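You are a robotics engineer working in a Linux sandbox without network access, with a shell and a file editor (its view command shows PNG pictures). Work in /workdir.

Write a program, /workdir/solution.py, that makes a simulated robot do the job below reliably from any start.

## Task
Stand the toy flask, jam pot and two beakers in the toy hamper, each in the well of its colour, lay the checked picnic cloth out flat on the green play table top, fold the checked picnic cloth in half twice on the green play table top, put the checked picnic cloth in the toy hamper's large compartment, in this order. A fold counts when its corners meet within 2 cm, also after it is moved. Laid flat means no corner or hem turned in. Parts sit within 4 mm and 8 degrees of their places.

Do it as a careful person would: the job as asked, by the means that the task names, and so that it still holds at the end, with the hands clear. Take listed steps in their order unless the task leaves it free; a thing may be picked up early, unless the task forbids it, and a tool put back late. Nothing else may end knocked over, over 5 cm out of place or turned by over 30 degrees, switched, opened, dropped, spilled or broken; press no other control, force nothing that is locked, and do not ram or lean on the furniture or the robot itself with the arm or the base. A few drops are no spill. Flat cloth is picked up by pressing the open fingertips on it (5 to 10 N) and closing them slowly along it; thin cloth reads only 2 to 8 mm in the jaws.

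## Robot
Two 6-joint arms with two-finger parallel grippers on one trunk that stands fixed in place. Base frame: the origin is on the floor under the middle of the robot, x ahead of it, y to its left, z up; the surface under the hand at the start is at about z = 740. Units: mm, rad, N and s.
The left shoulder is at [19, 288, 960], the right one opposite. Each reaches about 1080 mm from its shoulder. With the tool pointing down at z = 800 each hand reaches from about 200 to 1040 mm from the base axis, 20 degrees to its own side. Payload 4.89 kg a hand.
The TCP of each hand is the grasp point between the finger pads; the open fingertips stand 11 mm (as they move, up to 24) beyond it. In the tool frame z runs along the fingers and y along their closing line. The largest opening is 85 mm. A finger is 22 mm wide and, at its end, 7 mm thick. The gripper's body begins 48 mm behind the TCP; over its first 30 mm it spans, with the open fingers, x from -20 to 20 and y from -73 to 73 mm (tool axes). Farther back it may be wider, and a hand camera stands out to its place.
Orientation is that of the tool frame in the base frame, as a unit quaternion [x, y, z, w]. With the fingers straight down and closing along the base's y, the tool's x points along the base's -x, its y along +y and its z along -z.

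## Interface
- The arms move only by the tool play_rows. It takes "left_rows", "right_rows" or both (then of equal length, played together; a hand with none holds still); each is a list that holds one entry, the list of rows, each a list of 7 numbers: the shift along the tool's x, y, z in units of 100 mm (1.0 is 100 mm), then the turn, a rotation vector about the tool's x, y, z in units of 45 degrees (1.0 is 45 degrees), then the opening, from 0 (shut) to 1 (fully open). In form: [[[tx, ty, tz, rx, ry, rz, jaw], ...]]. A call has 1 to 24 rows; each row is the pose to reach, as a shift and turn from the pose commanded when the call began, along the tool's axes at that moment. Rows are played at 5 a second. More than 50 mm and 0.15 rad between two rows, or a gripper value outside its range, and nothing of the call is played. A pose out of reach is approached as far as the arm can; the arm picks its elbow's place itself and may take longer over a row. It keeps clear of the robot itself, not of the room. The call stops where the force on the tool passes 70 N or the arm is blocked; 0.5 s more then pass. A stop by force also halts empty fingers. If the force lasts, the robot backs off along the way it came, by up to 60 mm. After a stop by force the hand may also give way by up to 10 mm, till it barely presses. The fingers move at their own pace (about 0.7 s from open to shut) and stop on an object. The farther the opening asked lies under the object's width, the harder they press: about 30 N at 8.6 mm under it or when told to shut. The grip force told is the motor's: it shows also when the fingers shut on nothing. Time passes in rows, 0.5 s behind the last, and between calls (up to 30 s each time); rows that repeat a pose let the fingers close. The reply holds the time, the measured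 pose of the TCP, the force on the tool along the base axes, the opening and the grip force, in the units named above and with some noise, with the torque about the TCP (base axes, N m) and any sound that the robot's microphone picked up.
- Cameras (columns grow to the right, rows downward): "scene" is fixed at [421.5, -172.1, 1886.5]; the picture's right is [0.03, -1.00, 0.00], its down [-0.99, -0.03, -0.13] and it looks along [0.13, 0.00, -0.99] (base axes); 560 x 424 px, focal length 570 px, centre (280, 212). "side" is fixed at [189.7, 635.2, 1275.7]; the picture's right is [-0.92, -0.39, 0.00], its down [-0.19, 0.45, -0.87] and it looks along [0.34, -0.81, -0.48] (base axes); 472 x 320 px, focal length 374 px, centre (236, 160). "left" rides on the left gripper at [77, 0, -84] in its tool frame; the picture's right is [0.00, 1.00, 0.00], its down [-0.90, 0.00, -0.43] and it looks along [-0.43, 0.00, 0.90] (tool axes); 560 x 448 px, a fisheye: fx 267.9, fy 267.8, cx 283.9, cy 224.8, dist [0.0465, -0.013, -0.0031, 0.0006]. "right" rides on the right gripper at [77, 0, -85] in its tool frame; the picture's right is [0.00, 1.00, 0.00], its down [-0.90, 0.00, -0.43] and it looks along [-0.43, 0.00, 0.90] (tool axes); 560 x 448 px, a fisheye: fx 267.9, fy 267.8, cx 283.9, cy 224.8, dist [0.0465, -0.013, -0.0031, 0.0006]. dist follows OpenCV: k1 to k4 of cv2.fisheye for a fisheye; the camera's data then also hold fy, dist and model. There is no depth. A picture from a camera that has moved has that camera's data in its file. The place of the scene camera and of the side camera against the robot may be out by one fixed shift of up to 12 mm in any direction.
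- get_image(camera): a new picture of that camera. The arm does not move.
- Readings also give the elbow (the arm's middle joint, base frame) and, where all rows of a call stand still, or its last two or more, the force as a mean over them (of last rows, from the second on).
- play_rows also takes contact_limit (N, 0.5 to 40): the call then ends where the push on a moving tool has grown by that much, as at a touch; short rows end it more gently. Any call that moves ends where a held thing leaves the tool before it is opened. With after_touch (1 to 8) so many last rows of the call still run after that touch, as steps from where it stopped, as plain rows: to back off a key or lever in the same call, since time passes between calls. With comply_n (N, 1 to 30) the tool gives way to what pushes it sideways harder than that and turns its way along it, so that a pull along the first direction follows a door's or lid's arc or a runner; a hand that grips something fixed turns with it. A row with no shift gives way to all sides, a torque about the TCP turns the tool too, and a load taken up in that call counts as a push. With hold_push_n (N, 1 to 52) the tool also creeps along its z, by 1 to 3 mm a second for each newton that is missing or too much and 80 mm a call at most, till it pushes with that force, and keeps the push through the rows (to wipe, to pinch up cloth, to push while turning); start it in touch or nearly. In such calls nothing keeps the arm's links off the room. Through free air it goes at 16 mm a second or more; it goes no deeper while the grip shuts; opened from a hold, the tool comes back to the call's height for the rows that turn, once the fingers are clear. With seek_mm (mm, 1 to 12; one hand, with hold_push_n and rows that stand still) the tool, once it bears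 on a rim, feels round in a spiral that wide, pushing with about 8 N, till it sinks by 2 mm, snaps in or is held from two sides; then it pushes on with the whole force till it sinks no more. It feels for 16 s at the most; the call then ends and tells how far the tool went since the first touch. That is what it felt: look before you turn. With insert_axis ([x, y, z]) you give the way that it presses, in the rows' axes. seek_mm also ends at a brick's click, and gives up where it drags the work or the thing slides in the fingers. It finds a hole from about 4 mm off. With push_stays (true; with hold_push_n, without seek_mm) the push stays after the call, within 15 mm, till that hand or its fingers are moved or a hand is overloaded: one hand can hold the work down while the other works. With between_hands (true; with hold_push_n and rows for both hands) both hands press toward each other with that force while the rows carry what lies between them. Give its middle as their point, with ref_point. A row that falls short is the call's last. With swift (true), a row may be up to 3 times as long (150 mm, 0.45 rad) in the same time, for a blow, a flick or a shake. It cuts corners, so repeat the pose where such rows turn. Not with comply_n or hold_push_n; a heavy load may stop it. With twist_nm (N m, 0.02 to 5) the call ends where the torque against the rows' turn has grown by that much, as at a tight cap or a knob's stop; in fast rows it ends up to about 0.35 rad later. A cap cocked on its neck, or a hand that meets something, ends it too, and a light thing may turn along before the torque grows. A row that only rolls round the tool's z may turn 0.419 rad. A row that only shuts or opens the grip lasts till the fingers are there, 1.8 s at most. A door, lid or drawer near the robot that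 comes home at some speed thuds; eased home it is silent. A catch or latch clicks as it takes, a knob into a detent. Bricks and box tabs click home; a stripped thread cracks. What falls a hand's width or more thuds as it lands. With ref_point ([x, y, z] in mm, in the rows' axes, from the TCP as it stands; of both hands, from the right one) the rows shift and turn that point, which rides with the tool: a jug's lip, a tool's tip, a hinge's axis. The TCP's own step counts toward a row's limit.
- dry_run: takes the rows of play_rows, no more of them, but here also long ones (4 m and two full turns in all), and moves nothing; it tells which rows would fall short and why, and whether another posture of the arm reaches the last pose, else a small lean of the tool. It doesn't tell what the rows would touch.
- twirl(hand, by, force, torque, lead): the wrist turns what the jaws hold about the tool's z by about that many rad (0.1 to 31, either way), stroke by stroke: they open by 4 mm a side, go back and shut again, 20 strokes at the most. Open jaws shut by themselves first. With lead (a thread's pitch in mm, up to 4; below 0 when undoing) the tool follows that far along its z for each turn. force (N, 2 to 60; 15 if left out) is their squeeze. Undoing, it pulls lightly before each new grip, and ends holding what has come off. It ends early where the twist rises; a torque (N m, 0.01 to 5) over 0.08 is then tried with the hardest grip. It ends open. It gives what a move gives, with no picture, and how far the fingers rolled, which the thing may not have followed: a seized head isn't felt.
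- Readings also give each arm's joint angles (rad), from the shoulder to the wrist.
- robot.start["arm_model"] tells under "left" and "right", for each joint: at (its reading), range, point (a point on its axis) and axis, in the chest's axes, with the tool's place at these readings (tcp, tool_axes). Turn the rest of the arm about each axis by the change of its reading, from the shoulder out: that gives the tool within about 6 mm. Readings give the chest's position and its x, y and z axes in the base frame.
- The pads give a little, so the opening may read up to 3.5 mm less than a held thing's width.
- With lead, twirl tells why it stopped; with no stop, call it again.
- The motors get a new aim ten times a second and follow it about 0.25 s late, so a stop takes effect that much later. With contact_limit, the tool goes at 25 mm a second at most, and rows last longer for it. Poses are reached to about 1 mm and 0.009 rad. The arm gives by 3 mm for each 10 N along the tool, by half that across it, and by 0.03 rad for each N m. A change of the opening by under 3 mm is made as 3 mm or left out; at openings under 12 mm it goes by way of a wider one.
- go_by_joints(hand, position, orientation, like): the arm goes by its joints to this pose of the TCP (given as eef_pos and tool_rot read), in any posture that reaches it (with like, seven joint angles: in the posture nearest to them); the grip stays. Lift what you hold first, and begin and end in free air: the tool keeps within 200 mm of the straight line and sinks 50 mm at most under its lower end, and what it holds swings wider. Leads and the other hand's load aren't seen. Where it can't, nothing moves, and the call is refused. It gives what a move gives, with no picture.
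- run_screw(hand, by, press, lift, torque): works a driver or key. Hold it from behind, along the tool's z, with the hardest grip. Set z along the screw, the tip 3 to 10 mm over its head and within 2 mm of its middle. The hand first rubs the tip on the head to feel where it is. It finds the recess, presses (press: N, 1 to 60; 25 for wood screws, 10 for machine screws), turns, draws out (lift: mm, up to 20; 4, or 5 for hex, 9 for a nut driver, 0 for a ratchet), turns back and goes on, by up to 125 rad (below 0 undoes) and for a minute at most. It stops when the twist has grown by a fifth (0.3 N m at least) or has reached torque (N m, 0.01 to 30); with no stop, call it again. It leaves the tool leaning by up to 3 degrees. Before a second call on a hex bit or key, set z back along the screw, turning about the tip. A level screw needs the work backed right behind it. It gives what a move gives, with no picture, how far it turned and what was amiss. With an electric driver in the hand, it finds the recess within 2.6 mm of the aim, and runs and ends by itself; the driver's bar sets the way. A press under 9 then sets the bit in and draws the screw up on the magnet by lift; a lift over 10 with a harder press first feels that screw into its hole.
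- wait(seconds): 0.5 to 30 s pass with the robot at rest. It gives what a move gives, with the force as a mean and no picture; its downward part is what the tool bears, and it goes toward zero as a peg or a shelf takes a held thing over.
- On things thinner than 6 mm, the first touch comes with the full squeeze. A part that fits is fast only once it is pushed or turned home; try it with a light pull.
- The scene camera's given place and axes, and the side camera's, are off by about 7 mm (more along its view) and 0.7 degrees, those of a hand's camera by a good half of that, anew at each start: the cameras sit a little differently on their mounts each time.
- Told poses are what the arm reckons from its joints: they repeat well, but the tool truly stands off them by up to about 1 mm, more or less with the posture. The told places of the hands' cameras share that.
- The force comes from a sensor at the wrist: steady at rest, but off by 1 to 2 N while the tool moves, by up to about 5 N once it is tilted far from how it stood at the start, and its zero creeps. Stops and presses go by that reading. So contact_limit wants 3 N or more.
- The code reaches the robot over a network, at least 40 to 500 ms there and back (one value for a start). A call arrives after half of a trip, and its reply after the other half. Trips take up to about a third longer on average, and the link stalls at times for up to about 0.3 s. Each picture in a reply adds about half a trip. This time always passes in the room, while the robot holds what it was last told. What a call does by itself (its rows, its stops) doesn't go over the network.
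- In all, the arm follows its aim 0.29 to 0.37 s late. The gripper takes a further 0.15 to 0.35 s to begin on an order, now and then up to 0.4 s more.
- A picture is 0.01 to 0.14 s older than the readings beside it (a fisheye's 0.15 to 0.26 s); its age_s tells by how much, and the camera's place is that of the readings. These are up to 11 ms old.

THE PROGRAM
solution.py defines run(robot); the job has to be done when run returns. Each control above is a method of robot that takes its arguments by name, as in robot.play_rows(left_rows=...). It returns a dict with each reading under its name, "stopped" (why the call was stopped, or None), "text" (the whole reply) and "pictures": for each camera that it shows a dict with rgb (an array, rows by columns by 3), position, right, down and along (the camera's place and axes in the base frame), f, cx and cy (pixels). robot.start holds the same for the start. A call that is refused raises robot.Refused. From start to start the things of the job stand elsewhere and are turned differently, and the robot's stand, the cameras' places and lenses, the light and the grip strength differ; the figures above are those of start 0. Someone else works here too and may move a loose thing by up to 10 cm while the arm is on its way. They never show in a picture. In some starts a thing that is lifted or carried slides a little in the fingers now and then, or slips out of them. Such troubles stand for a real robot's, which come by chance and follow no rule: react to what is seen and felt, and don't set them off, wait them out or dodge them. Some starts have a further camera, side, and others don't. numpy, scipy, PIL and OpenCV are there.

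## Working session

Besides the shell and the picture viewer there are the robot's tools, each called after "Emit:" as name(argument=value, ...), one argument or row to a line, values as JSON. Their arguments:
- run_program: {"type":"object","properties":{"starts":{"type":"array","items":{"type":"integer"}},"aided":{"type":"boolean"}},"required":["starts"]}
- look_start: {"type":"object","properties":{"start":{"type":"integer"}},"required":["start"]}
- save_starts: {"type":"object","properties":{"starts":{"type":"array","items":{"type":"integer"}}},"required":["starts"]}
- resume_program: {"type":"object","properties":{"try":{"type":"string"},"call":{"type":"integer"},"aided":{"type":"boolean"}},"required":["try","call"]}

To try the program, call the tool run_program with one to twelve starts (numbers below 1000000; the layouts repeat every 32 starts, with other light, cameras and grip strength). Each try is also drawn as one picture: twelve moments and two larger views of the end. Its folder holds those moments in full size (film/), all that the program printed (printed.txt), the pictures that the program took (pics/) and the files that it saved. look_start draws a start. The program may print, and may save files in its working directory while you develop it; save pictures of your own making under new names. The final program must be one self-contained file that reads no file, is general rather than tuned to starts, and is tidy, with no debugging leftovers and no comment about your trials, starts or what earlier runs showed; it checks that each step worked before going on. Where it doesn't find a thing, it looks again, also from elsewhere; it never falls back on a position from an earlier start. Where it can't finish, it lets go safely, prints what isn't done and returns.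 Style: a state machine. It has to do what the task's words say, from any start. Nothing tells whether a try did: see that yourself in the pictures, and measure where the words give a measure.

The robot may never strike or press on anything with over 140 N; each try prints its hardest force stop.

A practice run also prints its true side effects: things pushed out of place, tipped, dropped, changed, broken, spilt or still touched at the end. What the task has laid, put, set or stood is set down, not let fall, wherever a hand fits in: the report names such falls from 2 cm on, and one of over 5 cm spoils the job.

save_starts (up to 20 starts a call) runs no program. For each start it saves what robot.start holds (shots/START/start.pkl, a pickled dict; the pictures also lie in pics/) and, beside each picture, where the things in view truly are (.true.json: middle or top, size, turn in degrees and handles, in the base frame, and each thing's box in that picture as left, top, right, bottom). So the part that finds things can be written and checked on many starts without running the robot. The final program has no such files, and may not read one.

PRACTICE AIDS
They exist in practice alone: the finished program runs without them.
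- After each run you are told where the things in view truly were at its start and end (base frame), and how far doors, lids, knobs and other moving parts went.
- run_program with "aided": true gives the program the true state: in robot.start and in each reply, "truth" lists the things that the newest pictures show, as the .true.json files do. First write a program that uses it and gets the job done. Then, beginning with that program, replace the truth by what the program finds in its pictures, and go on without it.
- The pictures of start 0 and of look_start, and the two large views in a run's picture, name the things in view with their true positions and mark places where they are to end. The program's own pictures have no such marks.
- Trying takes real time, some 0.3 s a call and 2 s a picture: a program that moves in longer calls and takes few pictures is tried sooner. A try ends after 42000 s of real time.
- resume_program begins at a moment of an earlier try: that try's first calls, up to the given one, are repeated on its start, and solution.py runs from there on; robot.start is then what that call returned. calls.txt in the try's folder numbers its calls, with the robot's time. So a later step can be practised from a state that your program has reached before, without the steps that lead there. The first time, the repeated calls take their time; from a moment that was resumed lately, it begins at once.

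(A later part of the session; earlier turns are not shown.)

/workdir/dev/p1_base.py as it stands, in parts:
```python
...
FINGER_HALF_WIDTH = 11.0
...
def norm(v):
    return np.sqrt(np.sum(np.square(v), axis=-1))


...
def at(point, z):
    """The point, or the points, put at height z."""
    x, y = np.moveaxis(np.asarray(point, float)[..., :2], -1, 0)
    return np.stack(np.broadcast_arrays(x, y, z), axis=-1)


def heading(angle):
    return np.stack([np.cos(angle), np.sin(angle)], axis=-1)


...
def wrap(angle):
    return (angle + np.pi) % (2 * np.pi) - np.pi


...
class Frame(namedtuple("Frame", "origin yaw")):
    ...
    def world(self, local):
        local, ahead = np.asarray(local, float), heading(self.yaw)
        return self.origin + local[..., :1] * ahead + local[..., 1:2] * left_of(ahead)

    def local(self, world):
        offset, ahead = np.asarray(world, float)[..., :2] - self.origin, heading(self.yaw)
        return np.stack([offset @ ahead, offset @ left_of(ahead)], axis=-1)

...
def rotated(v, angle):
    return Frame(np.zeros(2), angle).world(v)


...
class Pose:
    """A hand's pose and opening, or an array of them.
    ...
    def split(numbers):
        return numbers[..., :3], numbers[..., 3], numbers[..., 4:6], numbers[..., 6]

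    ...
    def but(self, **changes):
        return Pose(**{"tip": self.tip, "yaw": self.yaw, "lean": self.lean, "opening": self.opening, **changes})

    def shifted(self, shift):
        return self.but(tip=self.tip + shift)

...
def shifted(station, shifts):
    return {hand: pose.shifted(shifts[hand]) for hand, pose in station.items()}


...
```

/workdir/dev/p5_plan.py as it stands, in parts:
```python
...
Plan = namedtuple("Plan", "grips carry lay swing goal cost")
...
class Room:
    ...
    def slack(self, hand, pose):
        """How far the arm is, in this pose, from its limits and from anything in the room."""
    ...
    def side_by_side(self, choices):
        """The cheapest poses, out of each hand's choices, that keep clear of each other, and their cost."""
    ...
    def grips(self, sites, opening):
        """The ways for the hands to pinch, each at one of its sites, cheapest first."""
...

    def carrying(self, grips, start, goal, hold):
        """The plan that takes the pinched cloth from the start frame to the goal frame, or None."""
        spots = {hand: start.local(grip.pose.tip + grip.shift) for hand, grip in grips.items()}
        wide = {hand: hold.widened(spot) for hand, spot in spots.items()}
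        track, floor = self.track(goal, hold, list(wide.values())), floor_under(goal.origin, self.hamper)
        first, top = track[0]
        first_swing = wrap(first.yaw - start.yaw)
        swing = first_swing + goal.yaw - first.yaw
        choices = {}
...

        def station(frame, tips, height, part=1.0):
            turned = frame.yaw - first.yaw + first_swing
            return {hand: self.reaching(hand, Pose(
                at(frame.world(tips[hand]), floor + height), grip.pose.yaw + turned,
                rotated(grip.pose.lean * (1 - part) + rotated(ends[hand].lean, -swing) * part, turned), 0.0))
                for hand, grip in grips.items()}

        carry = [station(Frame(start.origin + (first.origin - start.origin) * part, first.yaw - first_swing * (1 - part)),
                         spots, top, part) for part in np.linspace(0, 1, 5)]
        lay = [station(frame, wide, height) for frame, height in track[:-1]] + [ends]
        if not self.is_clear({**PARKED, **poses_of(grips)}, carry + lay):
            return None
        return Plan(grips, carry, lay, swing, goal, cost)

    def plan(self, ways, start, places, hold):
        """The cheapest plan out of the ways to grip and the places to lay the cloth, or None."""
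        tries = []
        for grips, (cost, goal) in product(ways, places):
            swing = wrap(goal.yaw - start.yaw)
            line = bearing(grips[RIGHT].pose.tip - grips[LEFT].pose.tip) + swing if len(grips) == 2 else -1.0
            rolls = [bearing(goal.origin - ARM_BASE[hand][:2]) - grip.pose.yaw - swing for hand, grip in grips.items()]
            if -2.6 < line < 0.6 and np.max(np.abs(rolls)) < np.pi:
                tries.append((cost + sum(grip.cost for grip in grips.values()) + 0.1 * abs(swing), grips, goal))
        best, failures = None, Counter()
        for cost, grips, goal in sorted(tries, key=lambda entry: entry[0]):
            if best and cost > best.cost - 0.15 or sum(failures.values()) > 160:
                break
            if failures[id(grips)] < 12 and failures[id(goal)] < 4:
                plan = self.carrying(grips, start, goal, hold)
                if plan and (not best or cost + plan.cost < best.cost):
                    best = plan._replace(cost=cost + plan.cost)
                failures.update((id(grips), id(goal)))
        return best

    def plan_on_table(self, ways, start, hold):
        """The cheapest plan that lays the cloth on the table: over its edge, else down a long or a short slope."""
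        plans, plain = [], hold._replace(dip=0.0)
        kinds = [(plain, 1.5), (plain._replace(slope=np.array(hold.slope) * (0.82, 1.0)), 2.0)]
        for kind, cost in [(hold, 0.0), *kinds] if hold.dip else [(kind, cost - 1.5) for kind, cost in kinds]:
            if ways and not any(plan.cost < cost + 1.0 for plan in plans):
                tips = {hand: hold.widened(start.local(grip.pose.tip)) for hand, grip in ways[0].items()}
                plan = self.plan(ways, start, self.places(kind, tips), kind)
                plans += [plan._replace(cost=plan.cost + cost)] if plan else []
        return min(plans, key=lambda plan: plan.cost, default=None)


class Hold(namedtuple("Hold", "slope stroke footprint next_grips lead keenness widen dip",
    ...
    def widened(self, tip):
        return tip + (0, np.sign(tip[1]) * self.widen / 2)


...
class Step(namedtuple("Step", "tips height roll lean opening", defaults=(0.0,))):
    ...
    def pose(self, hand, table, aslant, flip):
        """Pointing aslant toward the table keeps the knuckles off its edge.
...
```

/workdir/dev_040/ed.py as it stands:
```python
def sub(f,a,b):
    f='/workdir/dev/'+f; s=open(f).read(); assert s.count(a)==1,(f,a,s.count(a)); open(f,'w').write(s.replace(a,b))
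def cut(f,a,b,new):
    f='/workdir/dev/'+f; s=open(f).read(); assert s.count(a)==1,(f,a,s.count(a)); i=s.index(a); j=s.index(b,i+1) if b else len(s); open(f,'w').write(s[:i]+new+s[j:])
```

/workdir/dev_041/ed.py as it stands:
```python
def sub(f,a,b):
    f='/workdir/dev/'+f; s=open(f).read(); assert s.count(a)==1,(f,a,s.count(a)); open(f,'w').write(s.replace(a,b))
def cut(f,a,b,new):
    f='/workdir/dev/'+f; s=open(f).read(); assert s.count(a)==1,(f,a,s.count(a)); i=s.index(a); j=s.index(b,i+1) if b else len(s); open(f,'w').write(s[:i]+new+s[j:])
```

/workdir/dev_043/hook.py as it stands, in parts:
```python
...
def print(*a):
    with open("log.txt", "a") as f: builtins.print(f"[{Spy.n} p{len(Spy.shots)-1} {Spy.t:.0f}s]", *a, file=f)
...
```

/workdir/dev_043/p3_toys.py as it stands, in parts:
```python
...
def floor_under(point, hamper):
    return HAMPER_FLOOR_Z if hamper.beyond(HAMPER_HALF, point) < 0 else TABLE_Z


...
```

```bash
cd /workdir/dev; cat p4_cloth.py; cat L.sh
```

```text
# ---------------------------------------------------------------------------------------- the cloth

Corner = namedtuple("Corner", "index point sides angle sureness")


class Cloth:
    """The cloth's outline as one view shows it, counter-clockwise, and what can be told from that outline."""

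    PITCH = 1.25

    def __init__(self, view, table, hamper, z=TABLE_Z + 2):
        self.view, self.z = view, z
        self.grid = grid = Map(table, TABLE_HALF + 60, self.PITCH, z)
        red, straw, green, clear, self.shade = view.sample(
            [view.colour("red"), view.colour("straw"), view.green, view.clear, view.red], grid.points)
        checks = cv2.morphologyEx((red * clear > 0.5).astype(np.uint8), cv2.MORPH_OPEN, self.brush(2))
        body = cv2.morphologyEx(checks, cv2.MORPH_CLOSE, self.brush(13))
        body = self.largest(cv2.morphologyEx(body, cv2.MORPH_OPEN, self.brush(4)))
        # The pale checks along the outline can be told only from the table's green and the hamper's straw.
        near = cv2.dilate(body, self.brush(16))
        ground = (green > 0.5) | ((straw > 0.5) & (hamper.beyond(HAMPER_HALF, grid.points) < 20) & (body == 0))
        doubtful = cv2.dilate(cv2.erode((1 - near) & ~ground, self.brush(4)), self.brush(18))
        on_table = Frame(table.world((-5, 0)), table.yaw).beyond(TABLE_HALF - (7, 12), grid.points) < 0
        mask = (body | near & (on_table | 1 - doubtful)) & ~ground & (clear > 0.5)
        self.mask = self.largest(cv2.morphologyEx(mask, cv2.MORPH_OPEN, self.brush(2)))
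        self.share = float(self.mask.sum()) * (self.PITCH / CLOTH_SIDE) ** 2
        self.seen = self.share > 0.04
        if not self.seen:
            return
        self.whole = clear[cv2.dilate(self.mask, self.brush(5)) > 0].min() > 0.5
        contour = cv2.findContours(self.mask, cv2.RETR_EXTERNAL, cv2.CHAIN_APPROX_NONE)[0][0][:, 0, ::-1]
        self.outline = spaced(grid.world(contour), 1.05)
        self.centre = grid.world(np.argwhere(self.mask).mean(axis=0))
        inner = cv2.erode(self.mask, self.brush(2)) > 0
        self.spots, self.whiteness = grid.points[inner][:, :2], np.exp(-self.shade[inner])

    def brush(self, radius):
        return cv2.getStructuringElement(cv2.MORPH_ELLIPSE, (2 * int(radius / self.PITCH) + 1,) * 2)

    @staticmethod
    def largest(mask):
        contours = cv2.findContours(mask, cv2.RETR_EXTERNAL, cv2.CHAIN_APPROX_SIMPLE)[0]
        return cv2.drawContours(0 * mask, sorted(contours, key=cv2.contourArea)[-1:], -1, 1, -1)

    def depth(self, point):
        """How far inside the outline the point lies."""
        return cv2.pointPolygonTest(self.outline.astype(np.float32), tuple(map(float, point[:2])), True)

    def has_moved(self, view):
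        """Whether the view shows checks where the cloth wasn't."""
        red, = view.sample([view.colour("red")], self.grid.points)
        stray = (red > 0.5) & (cv2.dilate(self.mask, self.brush(12)) == 0) & (norm(self.grid.points - view.position) < 240)
        return stray.sum() * self.PITCH ** 2 > 700

    def slid(self, view, corners, expected):
        """How far two neighbouring corners have slid, going by the outline next to them; else the expected shift."""
        middle, outline = corners.mean(axis=0), self.outline[::3]
        near = norm(outline - middle) < 125
        inward = left_of(unit(np.roll(outline, -2, axis=0) - np.roll(outline, 2, axis=0)))[near]
        green = cv2.GaussianBlur(view.sample([view.green], self.grid.points)[0], (0, 0), 1.5)
        shifts = Map(Frame(expected, 0.0), (30, 30), 1.5).points[..., :2].reshape(-1, 1, 2)
        best = (0.15, expected + 0 * corners)
        for swing in np.arange(-0.12, 0.121, 0.02):
            inner, outer = (pick(green, self.grid.cells(
                middle + shifts + rotated(outline[near] + way * inward - middle, swing))[..., ::-1]) for way in (2, -2))
            scores = np.mean(outer - inner, axis=1) - 0.3 * abs(swing)
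            if scores.max() > best[0]:
                best = (scores.max(), middle + shifts[scores.argmax()] + rotated(corners - middle, swing) - corners)
        print("slid %.2f" % best[0], best[1].round(1).tolist())  #DBG
        return best[1]

    def bulge(self, other, inset):
        """How far the cloth rises above its lower parts, counting what lies that far inside its outline.

        A spot's height is the level at which the other view agrees best with this one.
        """
        def blurred(layer, width=2.5):
            return cv2.GaussianBlur(layer, (0, 0), width)

        points, scores = Map(Frame(self.centre, 0.0), (180, 180), 2.0).points, []
        for level in self.z + np.arange(-8, 40):
            shades = (view.sample([view.red], at(points, level))[0] for view in (self.view, other))
            one, two = (shade - blurred(shade, 6) for shade in shades)
            scores.append(blurred(one * two) / np.sqrt(blurred(one * one) * blurred(two * two) + 1e-5))
        inside = pick(cv2.erode(self.mask, self.brush(inset)), self.grid.cells(points)[..., ::-1]) > 0.5
        heights = np.argmax(scores, axis=0)[inside & (np.max(scores, axis=0) > 0.75)]
        return np.ptp(np.percentile(heights, (15, 99.5))) if heights.size else 0.0

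    def hem_likeness(self, points, direction):
        """1 where the checks run along the direction, as they do at a hem; -1 where they cross it diagonally."""
        near = norm(self.spots - points.mean(axis=0)) < 24
        spots, whiteness = self.spots[near], self.whiteness[near]
        if len(spots) < 50:
            return 0.0
        angles = np.linspace(0, np.pi, 36, endpoint=False)
        waves = np.exp(2j * np.pi / CHECK_PERIOD * spots @ heading(bearing(direction) + angles).T)
        power = np.abs((whiteness - whiteness.mean()) @ waves) ** 4
        return float(power @ np.cos(4 * angles) / power.sum())

    def corner_at(self, index):
        """The outline's corner at that point, with how surely it is one of the cloth's own four."""
        runs = [self.outline[(index + way * np.arange(5, 40)) % len(self.outline)] for way in (-1, 1)]
        sides = np.array([unit(np.polyfit(np.arange(len(run)), run, 1)[0]) for run in runs])
        angle = np.arccos(np.clip(sides[0] @ sides[1], -1, 1))
        point = self.outline[index]
        if 0.6 < angle < 2.2:
            sharp = crossing([run.mean(axis=0) for run in runs], sides)
            point = sharp if norm(sharp - point) < 7 else point
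        hems = np.mean([self.hem_likeness(run, side) for run, side in zip(runs, sides)])
        return Corner(index, point, sides, angle, ramp(abs(angle - np.pi / 2), 0.5, 0.2) * ramp(hems, 0.0, 0.65))

    @cached_property
    def corners(self):
        outline = self.outline
        bend = wrap(bearing(np.roll(outline, -22, axis=0) - outline) - bearing(outline - np.roll(outline, 22, axis=0)))
        bend = np.mean([np.roll(bend, shift) for shift in range(-3, 4)], axis=0)
        corners = []
        while bend.max() > 0.5:
            corners.append(self.corner_at(int(bend.argmax())))
            bend[(corners[-1].index + np.arange(-24, 25)) % len(bend)] = 0
        return corners

    def hem_between(self, one, other):
        """How surely the outline from one corner on to the other is a straight hem."""
        run = np.roll(self.outline, -one.index, axis=0)[:(other.index - one.index) % len(self.outline)]
        straight = ramp(np.abs((run - one.point) @ left_of(unit(other.point - one.point))).max(), 50, 22)
        if not straight:
            return 0.0
        hems = [self.hem_likeness(part, part[-1] - part[0]) for part in np.array_split(run, 7)[1:-1]]
        return straight * ramp(np.mean(hems), -0.1, 0.6)

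    def shoulders(self):
        """The outline's length, and its widest point on either side of that line with the farther end and the width."""
        points = self.outline[::4]
        lengths = norm(points[:, None] - points)
        ends = [self.corner_at(4 * index) for index in np.unravel_index(lengths.argmax(), lengths.shape)]
        beside = (self.outline - ends[0].point) @ left_of(unit(ends[1].point - ends[0].point))
        apex = max(ends, key=lambda end: norm(end.point - self.centre))
        away = np.abs(norm(self.outline - apex.point) - 1.07 * CLOTH_SIDE)
        widest = [int(np.argmax(way * beside - 0.5 * away)) for way in (1, -1)]
        return lengths.max(), [(apex, self.corner_at(index), abs(beside[index])) for index in widest]

    @cached_property
    def box(self):
        """The corners of the four-sided figure that fits the outline, in order round it."""
        box = cv2.boxPoints(cv2.minAreaRect(self.outline.astype(np.float32))).astype(float)
        for _ in range(2):
            ends = np.roll(box, -1, axis=0)
            aims = np.linspace(box, ends, 41, axis=1)[:, 3:-3]
            runs = self.outline[norm(aims[:, :, None] - self.outline).argmin(axis=-1)].astype(np.float32)
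            lines = np.array([cv2.fitLine(run, cv2.DIST_HUBER, 0, 0.01, 0.01)[:, 0] for run in runs], float)
            if np.abs(np.sum(lines[:, :2] * unit(ends - box), axis=-1)).min() > 0.95:
                box = np.array([crossing(pair[:, 2:], pair[:, :2]) for pair in (lines[[i - 1, i]] for i in range(4))])
        return box

    @property
    def sides(self):
        """The lengths of the box's sides; each runs from the corner of its number to the next."""
        return norm(np.roll(self.box, -1, axis=0) - self.box)

    def stripes_along(self, side):
        """Points at even steps just inside that side of the box, and how much cloth the stripes count up to each."""
        start, end = self.box[side], self.box[(side + 1) % 4]
        frame = Frame(start, bearing(end - start))
        inward = np.sign(frame.local(self.centre)[1])
        local = np.stack(np.meshgrid(np.arange(-20, norm(end - start) + 20), inward * np.arange(10.0, 31.0)), axis=-1)
        points = frame.world(local)
        points = points[:, pick(self.mask, self.grid.cells(points)[..., ::-1]).mean(axis=0) > 0.5]
        shade, steps = pick(self.shade, self.grid.cells(points)[..., ::-1]).mean(axis=0), np.arange(points.shape[1])
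        waves = (shade - gaussian_filter1d(shade, 12)) * np.exp(-2j * np.pi * steps / CHECK_PERIOD)
        phases = np.angle(gaussian_filter1d(waves, 7, mode="constant"))[np.clip(steps, 12, len(steps) - 13)]
        ahead = np.unwrap(phases) * CHECK_PERIOD / (2 * np.pi)
        return points[0] - 10 * inward * left_of(heading(frame.yaw)), steps + ahead - ahead[0]

    @cached_property
    def middles(self):
        """The point of each side of the box that has as much cloth before it as behind it, wrinkles included."""
        return np.array([points[np.abs(counted - counted[-1] / 2).argmin()]
                         for points, counted in map(self.stripes_along, range(4))])

    @cached_property
    def tips(self):
        """The points of the outline that reach farthest into the box's corners."""
        return self.outline[np.argmax(self.outline @ (self.box - self.box.mean(axis=0)).T, axis=0)]

    @property
    def unevenness(self):
        """How far the outline and the box stray from each other at the most."""
        distances = norm(np.vstack([self.box, spaced(self.box, 2.0)])[:, None] - self.outline)
        return max(distances.min(axis=0).max(), distances.min(axis=1).max())


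def crossing(points, directions):
    """Where two lines meet."""
    normals = left_of(directions)
    return np.linalg.solve(normals, np.sum(normals * points, axis=-1))
python3 lz.py "$@" | sed 's/ o\[[^]]*\]//; s/ w[0-9./]*//; s/ under .*| up/ ..up/; s/\/1.0//g' | sed -E 's/ -?[0-9]+,-?[0-9]+,-?[0-9]+//g' | cut -c1-220
```

```bash
cd /workdir/dev; ls ../runs | tail -14; grep -h "CHOSE\|SEE\|==" ../runs/043_start174/log.txt | grep -v "== " | cut -c1-200 | tail -60
```

```text
042_start2
042_start24
043_start101
043_start120
043_start130
043_start132
043_start137
043_start140
043_start174
043_start175
043_start94
043_start96
043_start97
043_start99
[60 p25 89s] SEE 583,-607,1 551,-518,1 624,-523,4 755,-648,3 open 0.27 top 59 share 0.28 True [234. 152. 234. 152.] unev 48.7
[60 p25 89s] CHOSE [(3, 85, 1.0)] d 0 merit 0.6 cost 1.2 swing -2.3 lead 150 out [47] of [(1, 0.0), (3, 1.0), (0, 0.0)]
[78 p29 136s] SEE 709,-344,1 850,-491,2 675,-456,1 501,-339,2 open 0.39 top 46 share 0.41 True [376. 133. 376. 133.] unev 73.3
[78 p29 136s] CHOSE [(1, 89, 1.0)] d 0 merit 0.7 cost 1.2 swing 2.3 lead 119 out [45] of [(1, 1.0), (3, 1.0)]
[96 p33 187s] SEE 675,-526,4 523,-326,1 648,-527,1 740,-638,5 open 0.52 top 31 share 0.55 True [370. 185. 370. 185.] unev 113.1
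[96 p33 187s] CHOSE [(1, 94, 1.0), ('-', 113, 0.2)] d 311 merit 0.9 cost 3.9 swing -0.3 lead -180 out [64, -106] of [(3, 1.0), (1, 1.0), ('-', 0.2)]
[120 p38 244s] SEE 663,-536,1 571,-288,1 806,-395,9 660,-610,3 open 0.66 top 27 share 0.70 True [274. 282. 274. 282.] unev 105.1
[120 p38 244s] CHOSE [(1, 79, 1.0), (2, 83, 1.0)] d 276 merit 2.0 cost 4.1 swing -1.1 lead 0 out [-94, 54] of [(2, 1.0), (1, 1.0), ('-', 0.4), ('-', 0.3)]
[144 p43 306s] SEE 518,-334,1 798,-313,1 798,-570,3 516,-577,11 open 0.86 top 17 share 0.92 True [287. 271. 283. 266.] unev 7.9
[150 p45 322s] SEE 516,-317,1 798,-313,1 798,-570,3 514,-579,9 open 0.9 top 17 share 0.93 True [278. 286. 262. 287.] unev 12.2
[156 p47 339s] SEE 516,-318,1 799,-307,1 807,-569,3 515,-579,9 open 0.9 top 16 share 0.94 True [273. 292. 268. 287.] unev 13.4
[162 p49 355s] SEE 515,-319,1 800,-304,1 812,-567,3 517,-578,9 open 0.91 top 16 share 0.95 True [269. 296. 271. 288.] unev 11.5
[168 p51 371s] SEE 514,-313,1 800,-305,1 812,-567,3 517,-578,9 open 0.92 top 16 share 0.96 True [277. 296. 266. 287.] unev 14.7
[173 p52 388s] SEE 512,-316,1 804,-306,1 812,-567,3 517,-577,9 open 0.92 top 14 share 0.97 True [276. 294. 268. 294.] unev 11.4
[173 p52 388s] CHOSE [(3, 88, 1.0), (0, 88, 1.0)] d 279 merit 1.5 cost 6.2 swing -0.0 lead -179 out [89, -91] of [(3, 1.0), (2, 1.0), (0, 1.0), (1, 1.0)]
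[187 p55 433s] SEE 502,-305,1 785,-321,1 776,-574,7 491,-532,7 open 0.84 top 17 share 0.89 True [287. 267. 280. 261.] unev 17.5
[192 p56 451s] SEE 501,-308,1 787,-317,1 771,-568,7 483,-544,9 open 0.87 top 18 share 0.92 True [290. 269. 288. 266.] unev 11.8
[199 p58 471s] SEE 485,-280,1 777,-303,1 764,-560,7 475,-534,8 open 0.9 top 15 share 0.94 True [287. 270. 293. 269.] unev 8.7
[205 p60 490s] SEE 512,-293,1 806,-296,1 796,-560,4 504,-538,8 open 0.91 top 15 share 0.94 True [290. 280. 291. 261.] unev 6.8
[211 p62 506s] SEE 512,-292,1 806,-291,1 802,-555,4 508,-537,8 open 0.9 top 16 share 0.94 True [292. 277. 290. 260.] unev 7.1
[218 p64 521s] SEE 512,-292,1 806,-291,1 800,-556,4 504,-541,9 open 0.91 top 16 share 0.94 True [293. 278. 290. 259.] unev 7.8
[218 p64 521s] CHOSE [(1, 93, 1.0), (2, 89, 1.0)] d 279 merit 2.0 cost 4.4 swing 0.0 lead 0 out [-91, 45] of [(3, 1.0), (0, 0.8), (2, 1.0), (1, 1.0)]
[233 p67 568s] SEE 515,-314,1 805,-323,1 798,-582,4 508,-568,8 open 0.92 top 11 share 0.96 True [288. 281. 291. 273.] unev 6.3
[239 p69 585s] SEE 516,-303,1 805,-323,1 798,-580,4 507,-568,8 open 0.92 top 12 share 0.97 True [290. 275. 292. 280.] unev 4.0
[246 p71 602s] SEE 516,-305,1 806,-316,1 802,-579,4 509,-567,8 open 0.92 top 10 share 0.97 True [294. 278. 292. 274.] unev 4.4
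[252 p73 618s] SEE 518,-299,1 807,-316,1 800,-578,4 506,-559,8 open 0.93 top 12 share 0.97 True [295. 276. 292. 274.] unev 6.1
[259 p75 635s] SEE 519,-300,1 808,-312,1 803,-574,4 508,-561,8 open 0.93 top 12 share 0.97 True [295. 277. 292. 273.] unev 5.7
[259 p75 635s] CHOSE [(3, 93, 1.0), (0, 88, 1.0)] d 275 merit 1.4 cost 6.3 swing 0.0 lead -180 out [86, -91] of [(3, 1.0), (2, 1.0), (0, 1.0), (1, 1.0)]
[273 p78 680s] SEE 504,-315,1 786,-329,1 789,-588,7 500,-579,7 open 0.88 top 16 share 0.94 True [295. 273. 284. 266.] unev 14.6
[278 p79 696s] SEE 504,-308,1 788,-329,1 786,-588,7 494,-573,7 open 0.89 top 15 share 0.95 True [295. 270. 287. 269.] unev 14.2
[283 p80 712s] SEE 504,-306,1 788,-329,1 785,-588,7 493,-570,8 open 0.9 top 15 share 0.95 True [296. 269. 287. 271.] unev 13.7
[290 p82 730s] SEE 504,-309,1 791,-324,1 789,-587,5 495,-571,8 open 0.9 top 15 share 0.95 True [297. 274. 286. 268.] unev 13.6
[297 p84 746s] SEE 503,-309,1 791,-320,1 792,-584,5 497,-571,8 open 0.92 top 15 share 0.95 True [296. 275. 287. 267.] unev 13.5
[303 p86 763s] SEE 499,-309,1 794,-322,1 792,-584,5 497,-571,8 open 0.93 top 13 share 0.97 True [295. 275. 293. 274.] unev 7.2
[303 p86 763s] CHOSE [(1, 89, 1.0), (2, 92, 1.0)] d 277 merit 1.9 cost 4.6 swing 0.0 lead 0 out [-87, 43] of [(0, 1.0), (2, 1.0), (3, 1.0), (1, 1.0)]
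[319 p89 810s] SEE 511,-305,1 801,-312,1 803,-545,1 516,-564,7 open 0.91 top 17 share 0.94 True [279. 283. 274. 293.] unev 19.8
[324 p90 827s] SEE 511,-305,1 803,-297,1 813,-546,3 521,-563,8 open 0.92 top 15 share 0.96 True [275. 293. 272. 294.] unev 12.1
[330 p92 844s] SEE 511,-305,1 805,-291,1 819,-550,7 525,-561,8 open 0.93 top 12 share 0.97 True [273. 293. 278. 294.] unev 4.9
[336 p94 861s] SEE 512,-304,1 804,-293,1 819,-550,7 526,-570,8 open 0.94 top 10 share 0.97 True [280. 294. 274. 292.] unev 4.3
[342 p96 877s] SEE 512,-298,1 804,-293,1 816,-548,7 522,-563,7 open 0.92 top 11 share 0.97 True [280. 293. 271. 292.] unev 6.0
[342 p96 877s] CHOSE [(3, 84, 1.0), (0, 91, 1.0)] d 281 merit 1.5 cost 6.4 swing -0.0 lead -179 out [94, -86] of [(3, 1.0), (2, 1.0), (1, 1.0), (0, 1.0)]
[356 p99 922s] SEE 499,-305,1 780,-318,1 787,-574,7 493,-567,3 open 0.88 top 16 share 0.92 True [295. 272. 278. 258.] unev 17.0
[361 p100 938s] SEE 500,-295,1 781,-317,1 784,-573,7 488,-561,3 open 0.89 top 15 share 0.93 True [297. 269. 282. 264.] unev 17.9
[367 p101 959s] SEE 480,-288,1 771,-305,1 771,-561,7 477,-545,3 open 0.89 top 13 share 0.95 True [289. 274. 290. 269.] unev 9.7
[373 p103 977s] SEE 506,-298,1 801,-303,1 800,-567,3 504,-550,3 open 0.93 top 12 share 0.97 True [294. 283. 292. 267.] unev 6.4
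[379 p105 993s] SEE 507,-298,1 800,-299,1 803,-562,3 507,-550,3 open 0.92 top 13 share 0.96 True [265. 294. 281. 290.] unev 7.7
[386 p107 1007s] SEE 507,-298,1 800,-299,1 803,-562,3 507,-550,3 open 0.92 top 13 share 0.96 True [265. 294. 281. 290.] unev 7.9
[386 p107 1007s] CHOSE [(1, 94, 1.0), (2, 93, 1.0)] d 278 merit 2.0 cost 4.4 swing -0.0 lead 0 out [-88, 43] of [(0, 1.0), (2, 1.0), (1, 1.0), (3, 1.0)]
[401 p110 1051s] SEE 519,-309,1 812,-314,1 809,-570,3 517,-561,3 open 0.92 top 12 share 0.96 True [274. 288. 279. 294.] unev 8.0
[407 p112 1067s] SEE 521,-299,1 812,-314,1 808,-570,3 513,-561,3 open 0.92 top 10 share 0.97 True [290. 275. 291. 278.] unev 3.5
[414 p114 1085s] SEE 522,-301,1 812,-305,1 811,-568,3 515,-561,3 open 0.92 top 10 share 0.98 True [294. 281. 293. 274.] unev 3.6
[420 p116 1101s] SEE 523,-297,1 812,-305,1 810,-567,3 515,-561,3 open 0.93 top 9 share 0.98 True [295. 279. 290. 277.] unev 5.9
[426 p118 1118s] SEE 523,-297,1 812,-298,1 814,-563,3 518,-560,3 open 0.93 top 11 share 0.97 True [295. 279. 291. 273.] unev 6.0
```

```bash
cd /workdir/dev; cat hems2.py; cat ld.py; ls ../runs/043_start174; ls ../runs/043_start174/pics | tail -3
```

```text
# why the left-hem comb fails: python3 hems2.py direction run:start:idx,..
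import sys; A=sys.argv[1:]; sys.argv=sys.argv[:1]
from vs import *
exec(open('p5_plan.py').read()+open('p6_job.py').read())
why=Counter()
def is_clear(self,poses,stations):
    path = path_through(poses, [{}, *stations], 25.0)
    gap = gap_between(*(Posture(hand, path[hand]).balls for hand in HANDS)) - self.SPARE
    sl=dict(gap=gap,**{h:self.slack(h,path[h]) for h in HANDS}); ok=True
    for k,s in sl.items():
        if s.min()<min(0,s[0]-2):
            i=s.argmin(); ok=False
            why[k+('P' if k!='gap' and Posture(k,path[k][i]).slack<0 else '')+'%d/10'%(10*i/len(s))+' z%d'%(round((path[LEFT].tip[i,2]-740)/50)*50)]+=1
    why['ok' if ok else 'no']+=1
    return ok
Room.is_clear=is_clear
P=Room.plan; C=Room.carrying
def carrying(self,*a): why['try']+=1; return C(self,*a)
def plan(self,ways,start,places,hold):
    why.clear(); p=P(self,ways,start,places,hold)
    if hold.dip: print('   ways',len(ways),np.round([sum(g.cost for g in w.values()) for w in ways[:6]],1),'places',[(round(c,1),int(np.degrees(f.yaw))) for c,f in places][:3],'->',p and round(p.cost,1),dict(why))
    return p
Room.plan=plan; Room.carrying=carrying
for a in A[1:]:
    r,s,ks=a.split(':')
    for k in map(int,ks.split(',')):
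        v,h,table,sh=shot(r,s,k); table=find_near_edge(v,table); c=Cloth(v,table,h)
        job=Job.__new__(Job); job.room=room=Room(table,h); room.stood=list(TOYS); job.cloth=c
        promise,cs=max(((p,cs) for p,cs in job.choices(c,False) if len(cs)==2 and abs(wrap(bearing((cs[0].point+cs[1].point)/2-c.centre)-np.radians(float(A[0]))))<.5),key=lambda e:e[0])
        print(s,k,job.is_taut_hem(cs)); list(job.spreading_plans(c,cs))
# loaders for saved runs
from vs import *
np.set_printoptions(precision=1,suppress=True,linewidth=200,legacy="1.25")
def toolpose(s,v,cam='right'):
    st=pickle.load(open(f'/workdir/shots/{s}/start.pkl','rb')); p=st['pictures'][cam]
    ax=lambda p:np.column_stack([p[n] for n in('right','down','along')])
    R0=Rotation.from_quat(st[cam+'_tool_rot']).as_matrix(); M=R0.T@ax(p); m=R0.T@(np.array(p['position'])-st[cam+'_eef_pos'])
    R=ax(v.picture)@M.T; return v.picture['position']-R@m,R
TN=('toy flask','toy beaker','toy jam pot')
calls.txt
film
film.png
log.txt
pics
printed.txt
shots.pkl
solution.py
476_right.png
480_right.json
480_right.png
```

```bash
cd /workdir/dev; cat ls1.py; python3 ls1.py 043 2>&1 | cut -c1-200 | tail -90
```

```text
import sys,re,glob,numpy as np,collections
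rows=[]
for r in sys.argv[1:]:
  for f in sorted(glob.glob(f'/workdir/runs/{r}_start*/log.txt')):
    s=f.split('start')[1].split('/')[0]; last=None; pend=None; prevk='start'
    for l in open(f):
        w=l.split('] ',1)[-1].split()
        if not w: continue
        if w[0]=='SEE' and 'share' in l:
            sh=float(re.search(r'share (\S+)',l)[1]); sd=np.array(re.search(r'\[([^\]]*)\] unev',l)[1].split(),float); o=re.search(r'open (\S+) top (\S+)',l)
            if pend and o: rows.append(dict(pend,after=float(o[1]),top=float(o[2]))); prevk=pend['k']; pend=None
            last=dict(sh=sh,L=sd.max(),o=float(o[1]) if o else 0)
        if w[0]=='plan': prevk='fold'
        if w[0]=='While': pend=None; prevk='trouble'
        if w[0]=='CHOSE':
            k=re.search(r'\[(.*)\] d (\d+) merit \S+ cost (\S+) swing \S+ lead (\S+) out \[(.*?)\]',l); c=re.findall(r"\('?(.)'?, (\d+), ([\d.]+)\)",k[1])
            ids=[x[0] for x in c]; t=sum(i!='-' for i in ids)
            pend=dict(last,id=f'{r}:{s}',n=len(c),t=t,sure=[float(x[2]) for x in c],ang=[int(x[1]) for x in c],lead=int(k[4]),k='S' if len(c)==1 else 'P',prev=prevk,diag=t==2 and (int(ids[0])-int(ids[1]))%2==0,d=int(k[2]))
def show(name,R):
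    if len(R)>2: a=np.array([x['after'] for x in R]); print('%-38s n=%3d'%(name,len(R)),np.percentile(a,(10,25,50,75,90)).round(2))
if __name__=='__main__':
  for prev in ('start','fold','trouble','S','P'):
    for t in (0,1): show(f'single prev={prev} true={t}',[x for x in rows if x['n']==1 and x['t']==t and x['prev']==prev])
  for lo,hi in ((0,.33),(.33,.39),(.39,.45),(.45,.52),(.52,.62)):
    for prev in 'SP': show(f'pair share {lo}-{hi} prev={prev}',[x for x in rows if x['n']==2 and lo<=x['sh']<hi and x['prev']==prev])
    show(f'single share {lo}-{hi} prev=S',[x for x in rows if x['n']==1 and lo<=x['sh']<hi and x['prev']=='S'])
  for lo,hi in ((.62,.72),(.72,.85),(.85,1.2)):
    for t in (0,1,2):
      for comb in (0,1): show(f'pair share {lo}-{hi} true={t} lead0={comb}',[x for x in rows if x['n']==2 and lo<=x['sh']<hi and x['t']==t and (abs(x['lead']-7)<10)==comb])
  for t in (0,1,2):
      for comb in (0,1): show(f'pair share<.62 true={t} lead0={comb}',[x for x in rows if x['n']==2 and x['sh']<.62 and x['t']==t and (abs(x['lead']-7)<10)==comb])
single prev=start true=0               n=  3 [0.35 0.35 0.35 0.42 0.47]
single prev=start true=1               n=  9 [0.3  0.36 0.37 0.39 0.42]
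single prev=fold true=1                n=  4 [0.38 0.4  0.45 0.52 0.55]
single prev=trouble true=1             n=  3 [0.3  0.33 0.38 0.44 0.48]
single prev=S true=0                   n=  4 [0.32 0.32 0.32 0.34 0.36]
single prev=S true=1                   n=  8 [0.39 0.44 0.51 0.55 0.57]
single prev=P true=1                   n=  6 [0.36 0.38 0.44 0.46 0.47]
pair share 0.33-0.39 prev=S            n=  5 [0.39 0.47 0.49 0.54 0.67]
single share 0.33-0.39 prev=S          n=  6 [0.38 0.4  0.48 0.55 0.57]
pair share 0.39-0.45 prev=S            n=  7 [0.41 0.5  0.55 0.68 0.84]
single share 0.39-0.45 prev=S          n=  4 [0.34 0.38 0.46 0.52 0.53]
pair share 0.45-0.52 prev=S            n=  5 [0.56 0.58 0.59 0.65 0.72]
pair share 0.45-0.52 prev=P            n=  3 [0.46 0.46 0.47 0.48 0.48]
pair share 0.52-0.62 prev=S            n= 10 [0.64 0.71 0.76 0.79 0.82]
pair share 0.52-0.62 prev=P            n=  3 [0.64 0.68 0.73 0.74 0.75]
pair share 0.72-0.85 true=2 lead0=1    n=  3 [0.9  0.91 0.93 0.94 0.95]
pair share 0.85-1.2 true=2 lead0=0     n= 10 [0.84 0.85 0.88 0.92 0.95]
pair share 0.85-1.2 true=2 lead0=1     n= 12 [0.91 0.92 0.94 0.94 0.96]
pair share<.62 true=0 lead0=0          n=  4 [0.47 0.48 0.52 0.54 0.55]
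pair share<.62 true=1 lead0=0          n= 15 [0.51 0.58 0.7  0.76 0.79]
pair share<.62 true=1 lead0=1          n= 10 [0.32 0.46 0.57 0.74 0.83]
pair share<.62 true=2 lead0=0          n=  3 [0.53 0.62 0.76 0.78 0.78]
```

```bash
cd /workdir/dev; cat vs.py | head -30; time python3 hems2.py 90 043:174:52,75,118; python3 hems2.py -90 043:174:52; python3 hems2.py 180 043:174:52,118; python3 hems2.py 0 043:174:52,118
```

```text
# survey pictures with perception overlay: python3 vs.py ncols scale half run:start:idx,...
import sys,os; os.system('rm -f /workdir/dev/m.png')
from vc import *
def shot(r,s,k):
    d=f'/workdir/runs/{int(r):03d}_start{s}'; S=pickle.load(open(d+'/shots.pkl','rb'))
    al=sorted(f for f in glob.glob(d+'/pics/*.png') if '/000_' not in f)[-len(S['shots']):]; sh=S['shots'][k]
    v=View(loadpic(al[k]),S['keep'].get('cal',np.array((-2.1,-3.7,-2.1,-.0052,-.0035,.0035))) if sh['cam']=='right' else np.zeros(6)); h=Frame(*S['keep'].get('hamper',(np.array([599.,89]),0.)))
    return v,h,Frame(h.origin+[75,-268],0.),sh
def tcl(sh):
    t=[t for t in sh['truth'] or [] if t['name']=='checked picnic cloth']; return t[0] if t else {}
if __name__=='__main__':
    ims=[]
    for a in sys.argv[4:]:
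        r,s,ks=a.split(':')
        for k in ks.split(','):
            v,h,table,sh=shot(r,s,int(k)); c=Cloth(v,table,h); t=tcl(sh)
            ims.append(draw(v,table,c,int(sys.argv[3]),t.get('own_corners'),f"{s}:p{k} {t.get('lies_open','')} a{c.share:.2f}"))
    mont(ims,int(sys.argv[1]),'/workdir/dev/m.png',float(sys.argv[2]))
174 52 True
   ways 30 [0.1 0.1 0.1 0.1 1.4 1.5] places [(np.float64(2.2), 0), (np.float64(2.6), 0), (np.float64(2.6), 0)] -> None {'try': 36}
   ways 10 [1.3 1.3 2.5 2.5 2.7 2.8] places [] -> None {}
174 75 True
   ways 5 [2.4 2.4 3.8 3.9 4. ] places [] -> None {}
   ways 30 [0.1 0.1 0.1 0.1 1.4 1.5] places [(np.float64(1.8), 0), (np.float64(2.2), 0), (np.float64(2.3), 0)] -> None {'try': 36}
174 118 True
   ways 5 [2.5 2.5 3.8 3.8 3.9] places [] -> None {}
   ways 30 [0.1 0.2 0.2 0.2 1.5 1.5] places [(np.float64(1.8), 0), (np.float64(2.2), 0), (np.float64(2.3), 0)] -> None {'try': 36}
174 52 True
174 52 True
   ways 36 [0.1 0.1 0.1 0.2 1.4 1.5] places [] -> None {}
174 118 True
   ways 36 [0.3 0.3 0.3 0.3 1.5 1.6] places [] -> None {}
174 52 True
   ways 12 [2.5 2.6 2.7 2.8 3.9 3.9] places [(np.float64(1.8), 0), (np.float64(2.2), 0), (np.float64(2.4), 0)] -> 4.6 {'try': 2, 'ok': 2}
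174 118 True
   ways 6 [2.6 2.7 3.9 3.9 4.1 4.1] places [(np.float64(1.8), 0), (np.float64(2.2), 0), (np.float64(2.4), 0)] -> 4.7 {'try': 2, 'ok': 2}
real	0m14.371s
user	0m13.534s
sys	0m0.223s
```

```bash
cd /workdir/dev; cat > ed11.py <<'EOF'
from ed import *
cut('p5_plan.py','    def carrying(self, grips, start, goal, hold):','        def station(frame, tips, height, part=1.0):','''    def landing(self, grips, start, goal, hold, swing):
        """The poses that the hands end in, once they have swung the pinched cloth to the goal frame, and their cost."""
        choices, heights = {}, hold.slope[-1][1] + FINGER_HALF_WIDTH * np.sin(np.abs(self.LEANS))
        for hand, grip in grips.items():
            spot, yaw = goal.world(hold.widened(start.local(grip.pose.tip + grip.shift))), grip.pose.yaw + swing
            poses = Pose(at(spot, floor_under(goal.origin, self.hamper) + heights), yaw, self.LEANS[:, None] * heading(yaw), 0.0)
            cost = 0.5 * norm(poses.lean) + 0.6 * norm(poses.lean - rotated(grip.pose.lean, swing))
            opened = poses.but(opening=44.0).shifted(at(hold.stroke * heading(grip.outward + swing), 0))
            choices[hand] = poses, np.where(np.minimum(self.slack(hand, poses), self.slack(hand, opened)) >= 1, cost, np.inf)
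        return self.side_by_side(choices)

    def carrying(self, grips, start, goal, hold):
        """The plan that takes the pinched cloth from the start frame to the goal frame, or None."""
        spots = {hand: start.local(grip.pose.tip + grip.shift) for hand, grip in grips.items()}
        wide = {hand: hold.widened(spot) for hand, spot in spots.items()}
        track, floor = self.track(goal, hold, list(wide.values())), floor_under(goal.origin, self.hamper)
        first, top = track[0]
        first_swing = wrap(first.yaw - start.yaw)
        swing = first_swing + goal.yaw - first.yaw
        ends, cost = self.landing(grips, start, goal, hold, swing)
        if np.isinf(cost):
            return None

''')
sub('p5_plan.py','''            if failures[id(grips)] < 12 and failures[id(goal)] < 4:
                plan = self.carrying(grips, start, goal, hold)
''','''            if failures[id(grips)] < 12 and failures[id(goal)] < 4:
                if np.isinf(self.landing(grips, start, goal, hold, wrap(goal.yaw - start.yaw))[1]):
                    failures["landings"] += 0.5
                    continue
                plan = self.carrying(grips, start, goal, hold)
''')
EOF
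cp p5_plan.py /tmp/p5.bak; python3 ed11.py; time python3 hems2.py 90 043:174:52,75,118; cat hems.py
```

```text
174 52 True
   ways 30 [0.1 0.1 0.1 0.1 1.4 1.5] places [(np.float64(2.2), 0), (np.float64(2.6), 0), (np.float64(2.6), 0)] -> 4.6 {'try': 6, 'ok': 6}
   ways 10 [1.3 1.3 2.5 2.5 2.7 2.8] places [] -> None {}
174 75 True
   ways 5 [2.4 2.4 3.8 3.9 4. ] places [] -> None {}
   ways 30 [0.1 0.1 0.1 0.1 1.4 1.5] places [(np.float64(1.8), 0), (np.float64(2.2), 0), (np.float64(2.3), 0)] -> 4.1 {'try': 2, 'ok': 2}
174 118 True
   ways 5 [2.5 2.5 3.8 3.8 3.9] places [] -> None {}
   ways 30 [0.1 0.2 0.2 0.2 1.5 1.5] places [(np.float64(1.8), 0), (np.float64(2.2), 0), (np.float64(2.3), 0)] -> 4.1 {'try': 1, 'ok': 1}
# cost of each hem choice for flat cloths: python3 hems.py run:start:idx,..
import sys; A=sys.argv[1:]; sys.argv=sys.argv[:1]
from vs import *
exec(open('p5_plan.py').read()+open('p6_job.py').read())
_p=print
for a in A:
    r,s,ks=a.split(':')
    for k in map(int,ks.split(',')):
        v,h,table,sh=shot(r,s,k); table=find_near_edge(v,table); c=Cloth(v,table,h)
        job=Job.__new__(Job); job.room=room=Room(table,h); room.stood=list(TOYS); job.cloth=c; job.tried=[]; job.cloth=c; job.visits=Counter(); out=[]; t0=time.time()
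        for promise,cs in job.choices(c,False):
            if len(cs)==2 and promise>1:
                m=(cs[0].point+cs[1].point)/2-c.centre
                out.append('%d: p%.1f d%d '%(np.degrees(bearing(m)),promise,norm(cs[0].point-cs[1].point))+' '.join('c%.1f@%d%s'%(p.cost,np.degrees(p.goal.yaw),'C' if len(p.lay)>6 else '') for p in job.spreading_plans(c,cs)))
        print(s,k,h.origin.round(),table.local(c.centre).round(),' | '.join(out),'%.0fs'%(time.time()-t0))
real	0m18.195s
user	0m15.821s
sys	0m0.181s
```

```bash
cd /workdir/dev; cp /tmp/p5.bak p5_plan.py; cat > ed11.py <<'EOF'
from ed import *
cut('p5_plan.py','    def carrying(self, grips, start, goal, hold):','        def station(frame, tips, height, part=1.0):','''    def landing(self, grips, start, goal, hold):
        """The poses that the hands end in, once they have taken the pinched cloth from frame to frame, and their cost."""
        swing, choices = wrap(goal.yaw - start.yaw), {}
        heights = floor_under(goal.origin, self.hamper) + hold.slope[-1][1] + FINGER_HALF_WIDTH * np.sin(np.abs(self.LEANS))
        for hand, grip in grips.items():
            spot, yaw = goal.world(hold.widened(start.local(grip.pose.tip + grip.shift))), grip.pose.yaw + swing
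            poses = Pose(at(spot, heights), yaw, self.LEANS[:, None] * heading(yaw), 0.0)
            cost = 0.5 * norm(poses.lean) + 0.6 * norm(poses.lean - rotated(grip.pose.lean, swing))
            opened = poses.but(opening=44.0).shifted(at(hold.stroke * heading(grip.outward + swing), 0))
            choices[hand] = poses, np.where(np.minimum(self.slack(hand, poses), self.slack(hand, opened)) >= 1, cost, np.inf)
        return self.side_by_side(choices)

    def carrying(self, grips, ends, start, goal, hold):
        """The plan that takes the hands from their grips to those ends, or None."""
        spots = {hand: start.local(grip.pose.tip + grip.shift) for hand, grip in grips.items()}
        wide = {hand: hold.widened(spot) for hand, spot in spots.items()}
        track, floor = self.track(goal, hold, list(wide.values())), floor_under(goal.origin, self.hamper)
        (first, top), swing = track[0], wrap(goal.yaw - start.yaw)
        first_swing = swing + first.yaw - goal.yaw

''')
sub('p5_plan.py','''        return Plan(grips, carry, lay, swing, goal, cost)
''','''        return Plan(grips, carry, lay, swing, goal, 0.0)
''')
cut('p5_plan.py','''        best, failures = None, Counter()
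''','''    def plan_on_table''','''        best, attempts = None, Counter()
        for cost, grips, goal in sorted(tries, key=lambda entry: entry[0])[:900]:
            if best and cost > best.cost - 0.15 or attempts.total() > 160:
                break
            if attempts[id(grips)] < 12 and attempts[id(goal)] < 4:
                ends, awkwardness = self.landing(grips, start, goal, hold)
                if cost + awkwardness < (best.cost if best else np.inf):
                    plan = self.carrying(grips, ends, start, goal, hold)
                    best = plan._replace(cost=cost + awkwardness) if plan else best
                    attempts.update((id(grips), id(goal)))
        return best

''')
EOF
python3 ed11.py; python3 --version; cat > hl.py <<'EOF'
import glob,re,sys
out=[]
for r in sys.argv[1:]:
  for f in sorted(glob.glob(f'/workdir/runs/{r}_start*/log.txt')):
    L=[l for l in open(f) if ' SEE ' in l and 'share' in l and float(re.search(r'share (\S+)',l)[1])>.93]
    if L: out.append('%s:%s:%s'%(r,f.split('start')[1].split('/')[0],re.search(r' p(\d+) ',L[-1])[1]))
print(' '.join(out))
EOF
python3 hl.py 043; time python3 hems.py $(python3 hl.py 043)
```

```text
Python 3.13.15
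043:101:89 043:120:70 043:130:87 043:132:49 043:137:60 043:140:109 043:174:118 043:175:56 043:94:63 043:96:102 043:97:115 043:99:40
101 89 [751. -17.] [-55.  -8.] -87: p2.3 d294 c7.5@-90 | 1: p2.3 d290 c4.2@0C | -87: p3.3 d294 c7.5@-90 | 1: p3.3 d290 c3.4@0C | -177: p3.2 d285 c5.6@-90 | 92: p3.3 d293 c9.7@-165 c3.9@14C 22s
120 70 [ 501. -117.] [-78. -11.] 90: p2.3 d288 c3.9@0 c5.5@-89 | 1: p2.3 d295 c2.5@0 | -89: p3.3 d292 c6.2@-89 | 1: p3.3 d295 c2.5@0 | 90: p3.2 d284 c5.7@-89 c3.9@0 | -179: p3.3 d294 c5.5@-89 33s
130 87 [500.  84.] [ 33. -27.] -173: p2.3 d289 c3.9@-90 | -84: p2.3 d286 c1.8@0C c4.1@-90 | -84: p3.2 d286 c1.8@0C c4.1@-90 | 4: p3.2 d287 c0.5@0C | 94: p3.3 d288 c4.3@-90 c1.9@0C | -173: p3.3 d290 c3.8@-90 38s
132 49 [800.  82.] [-58. -10.] -88: p2.3 d293 c5.5@-90 | -1: p2.3 d298 c3.9@0C | -1: p3.3 d297 c2.8@0C | 89: p3.3 d297 c2.6@0C | 179: p3.3 d296 c5.2@-90 | -88: p3.3 d294 c5.7@-90 22s
137 60 [699.  82.] [-54. -21.] -94: p2.3 d285 c4.2@-90 | -7: p2.3 d284 c1.3@0C | -7: p3.2 d284 c1.3@0C | -94: p3.3 d286 c4.2@-90 | 82: p3.3 d294 c2.0@0C | 174: p3.3 d297 c4.2@-90 26s
140 109 [699. -18.] [-93. -20.] -92: p2.3 d284 c5.6@-90 | -4: p2.3 d287 c2.1@0C | -4: p3.3 d287 c2.1@0C | -92: p3.2 d284 c5.5@-90 | 85: p3.3 d294 c3.0@0C | 178: p3.3 d296 c5.3@-90 c5.2@0C 23s
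174 118 [ 650. -167.] [-56.  10.] 179: p2.3 d278 c6.4@-179 | -90: p2.3 d296  | 89: p3.3 d294 c4.1@0C | -90: p3.3 d296  | 0: p3.0 d275 c4.7@0C | 179: p3.0 d278 c6.4@-179 9s
175 56 [849.  34.] [-92.   3.] 174: p2.3 d281 c10.9@90 c7.1@-179 | 90: p2.3 d293 c7.6@30C | 174: p3.1 d281 c7.1@-179 c10.9@90 | -92: p3.3 d295 c8.2@-104 | -3: p3.2 d293 c10.3@90 | 90: p3.2 d293 c7.6@30C 40s
94 63 [600. -16.] [-76. -21.] 91: p2.3 d291 c2.2@0C c4.8@-90 | 1: p2.3 d292 c0.7@0C | 1: p3.3 d292 c0.6@0C | -88: p3.2 d283 c5.0@-90 | 91: p3.0 d291 c2.3@0C c4.9@-90 | -175: p3.0 d288 c4.7@-90 c7.8@44 24s
96 102 [600.  82.] [-64. -80.] 96: p2.3 d296 c1.9@0C c4.1@-89 | 7: p2.3 d292 c0.3@0C | -171: p3.1 d279 c4.2@-89 | 7: p3.3 d291 c0.3@0C | -85: p3.3 d292 c4.6@-119 | 96: p3.3 d296 c4.1@-89 c1.9@0C 24s
97 115 [750.  34.] [-72. -74.] -90: p2.3 d289 c6.1@-90 | -4: p2.3 d287 c3.2@0C | -4: p3.3 d287 c3.2@0C | 179: p3.3 d293 c5.1@-90 | -90: p3.3 d289 c6.1@-90 | 89: p3.3 d295 c3.0@0C 22s
99 40 [650.  33.] [-75. -36.] 84: p2.3 d296 c1.2@0C | -6: p2.3 d297 c0.9@0C | 84: p3.3 d297 c0.9@0C | -6: p3.3 d297 c1.0@0C | -96: p3.2 d283 c4.6@-89 | 175: p3.3 d291 c4.4@-89 c4.2@0C 21s
real	5m7.513s
user	4m49.707s
sys	0m0.625s
```

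```bash
cd /workdir/dev; python3 hems2.py 0 043:120:70 043:175:56;  python3 hems2.py 90 043:120:70 043:175:56
```

```text
120 70 True
   ways 30 [0.1 0.2 0.2 0.2 1.5 1.5] places [(np.float64(0.8), 0), (np.float64(0.8), 0), (np.float64(0.9), 0)] -> None {'try': 36, 'gap6/10 z100': 8, 'no': 36, 'gap5/10 z100': 28}
175 56 True
   ways 10 [2.8 2.9 4.2 4.2 4.2 4.2] places [(np.float64(2.1), 0), (np.float64(2.7), 0), (np.float64(2.8), 0)] -> None {}
120 70 True
   ways 25 [0.3 0.3 0.3 0.4 1.5 1.5] places [(np.float64(1.9), 0), (np.float64(2.7), 0), (np.float64(2.9), 0)] -> None {}
   ways 30 [0.4 0.4 0.5 0.5 1.5 1.5] places [(np.float64(0.8), 0), (np.float64(0.9), 0), (np.float64(0.9), 0)] -> None {'try': 36, 'gap2/10 z300': 1, 'no': 36, 'gap6/10 z100': 19, 'gap5/10 z100': 14, 'gap5/10 z150': 2, 'left4/10 z200': 2}
175 56 True
   ways 12 [3.  3.  3.5 3.6 4.2 4.2] places [] -> None {}
   ways 36 [1.2 1.2 1.2 1.3 2.  2. ] places [(np.float64(2.0), 0), (np.float64(2.4), 0), (np.float64(3.1), 0)] -> 7.6 {'try': 1, 'ok': 1}
```

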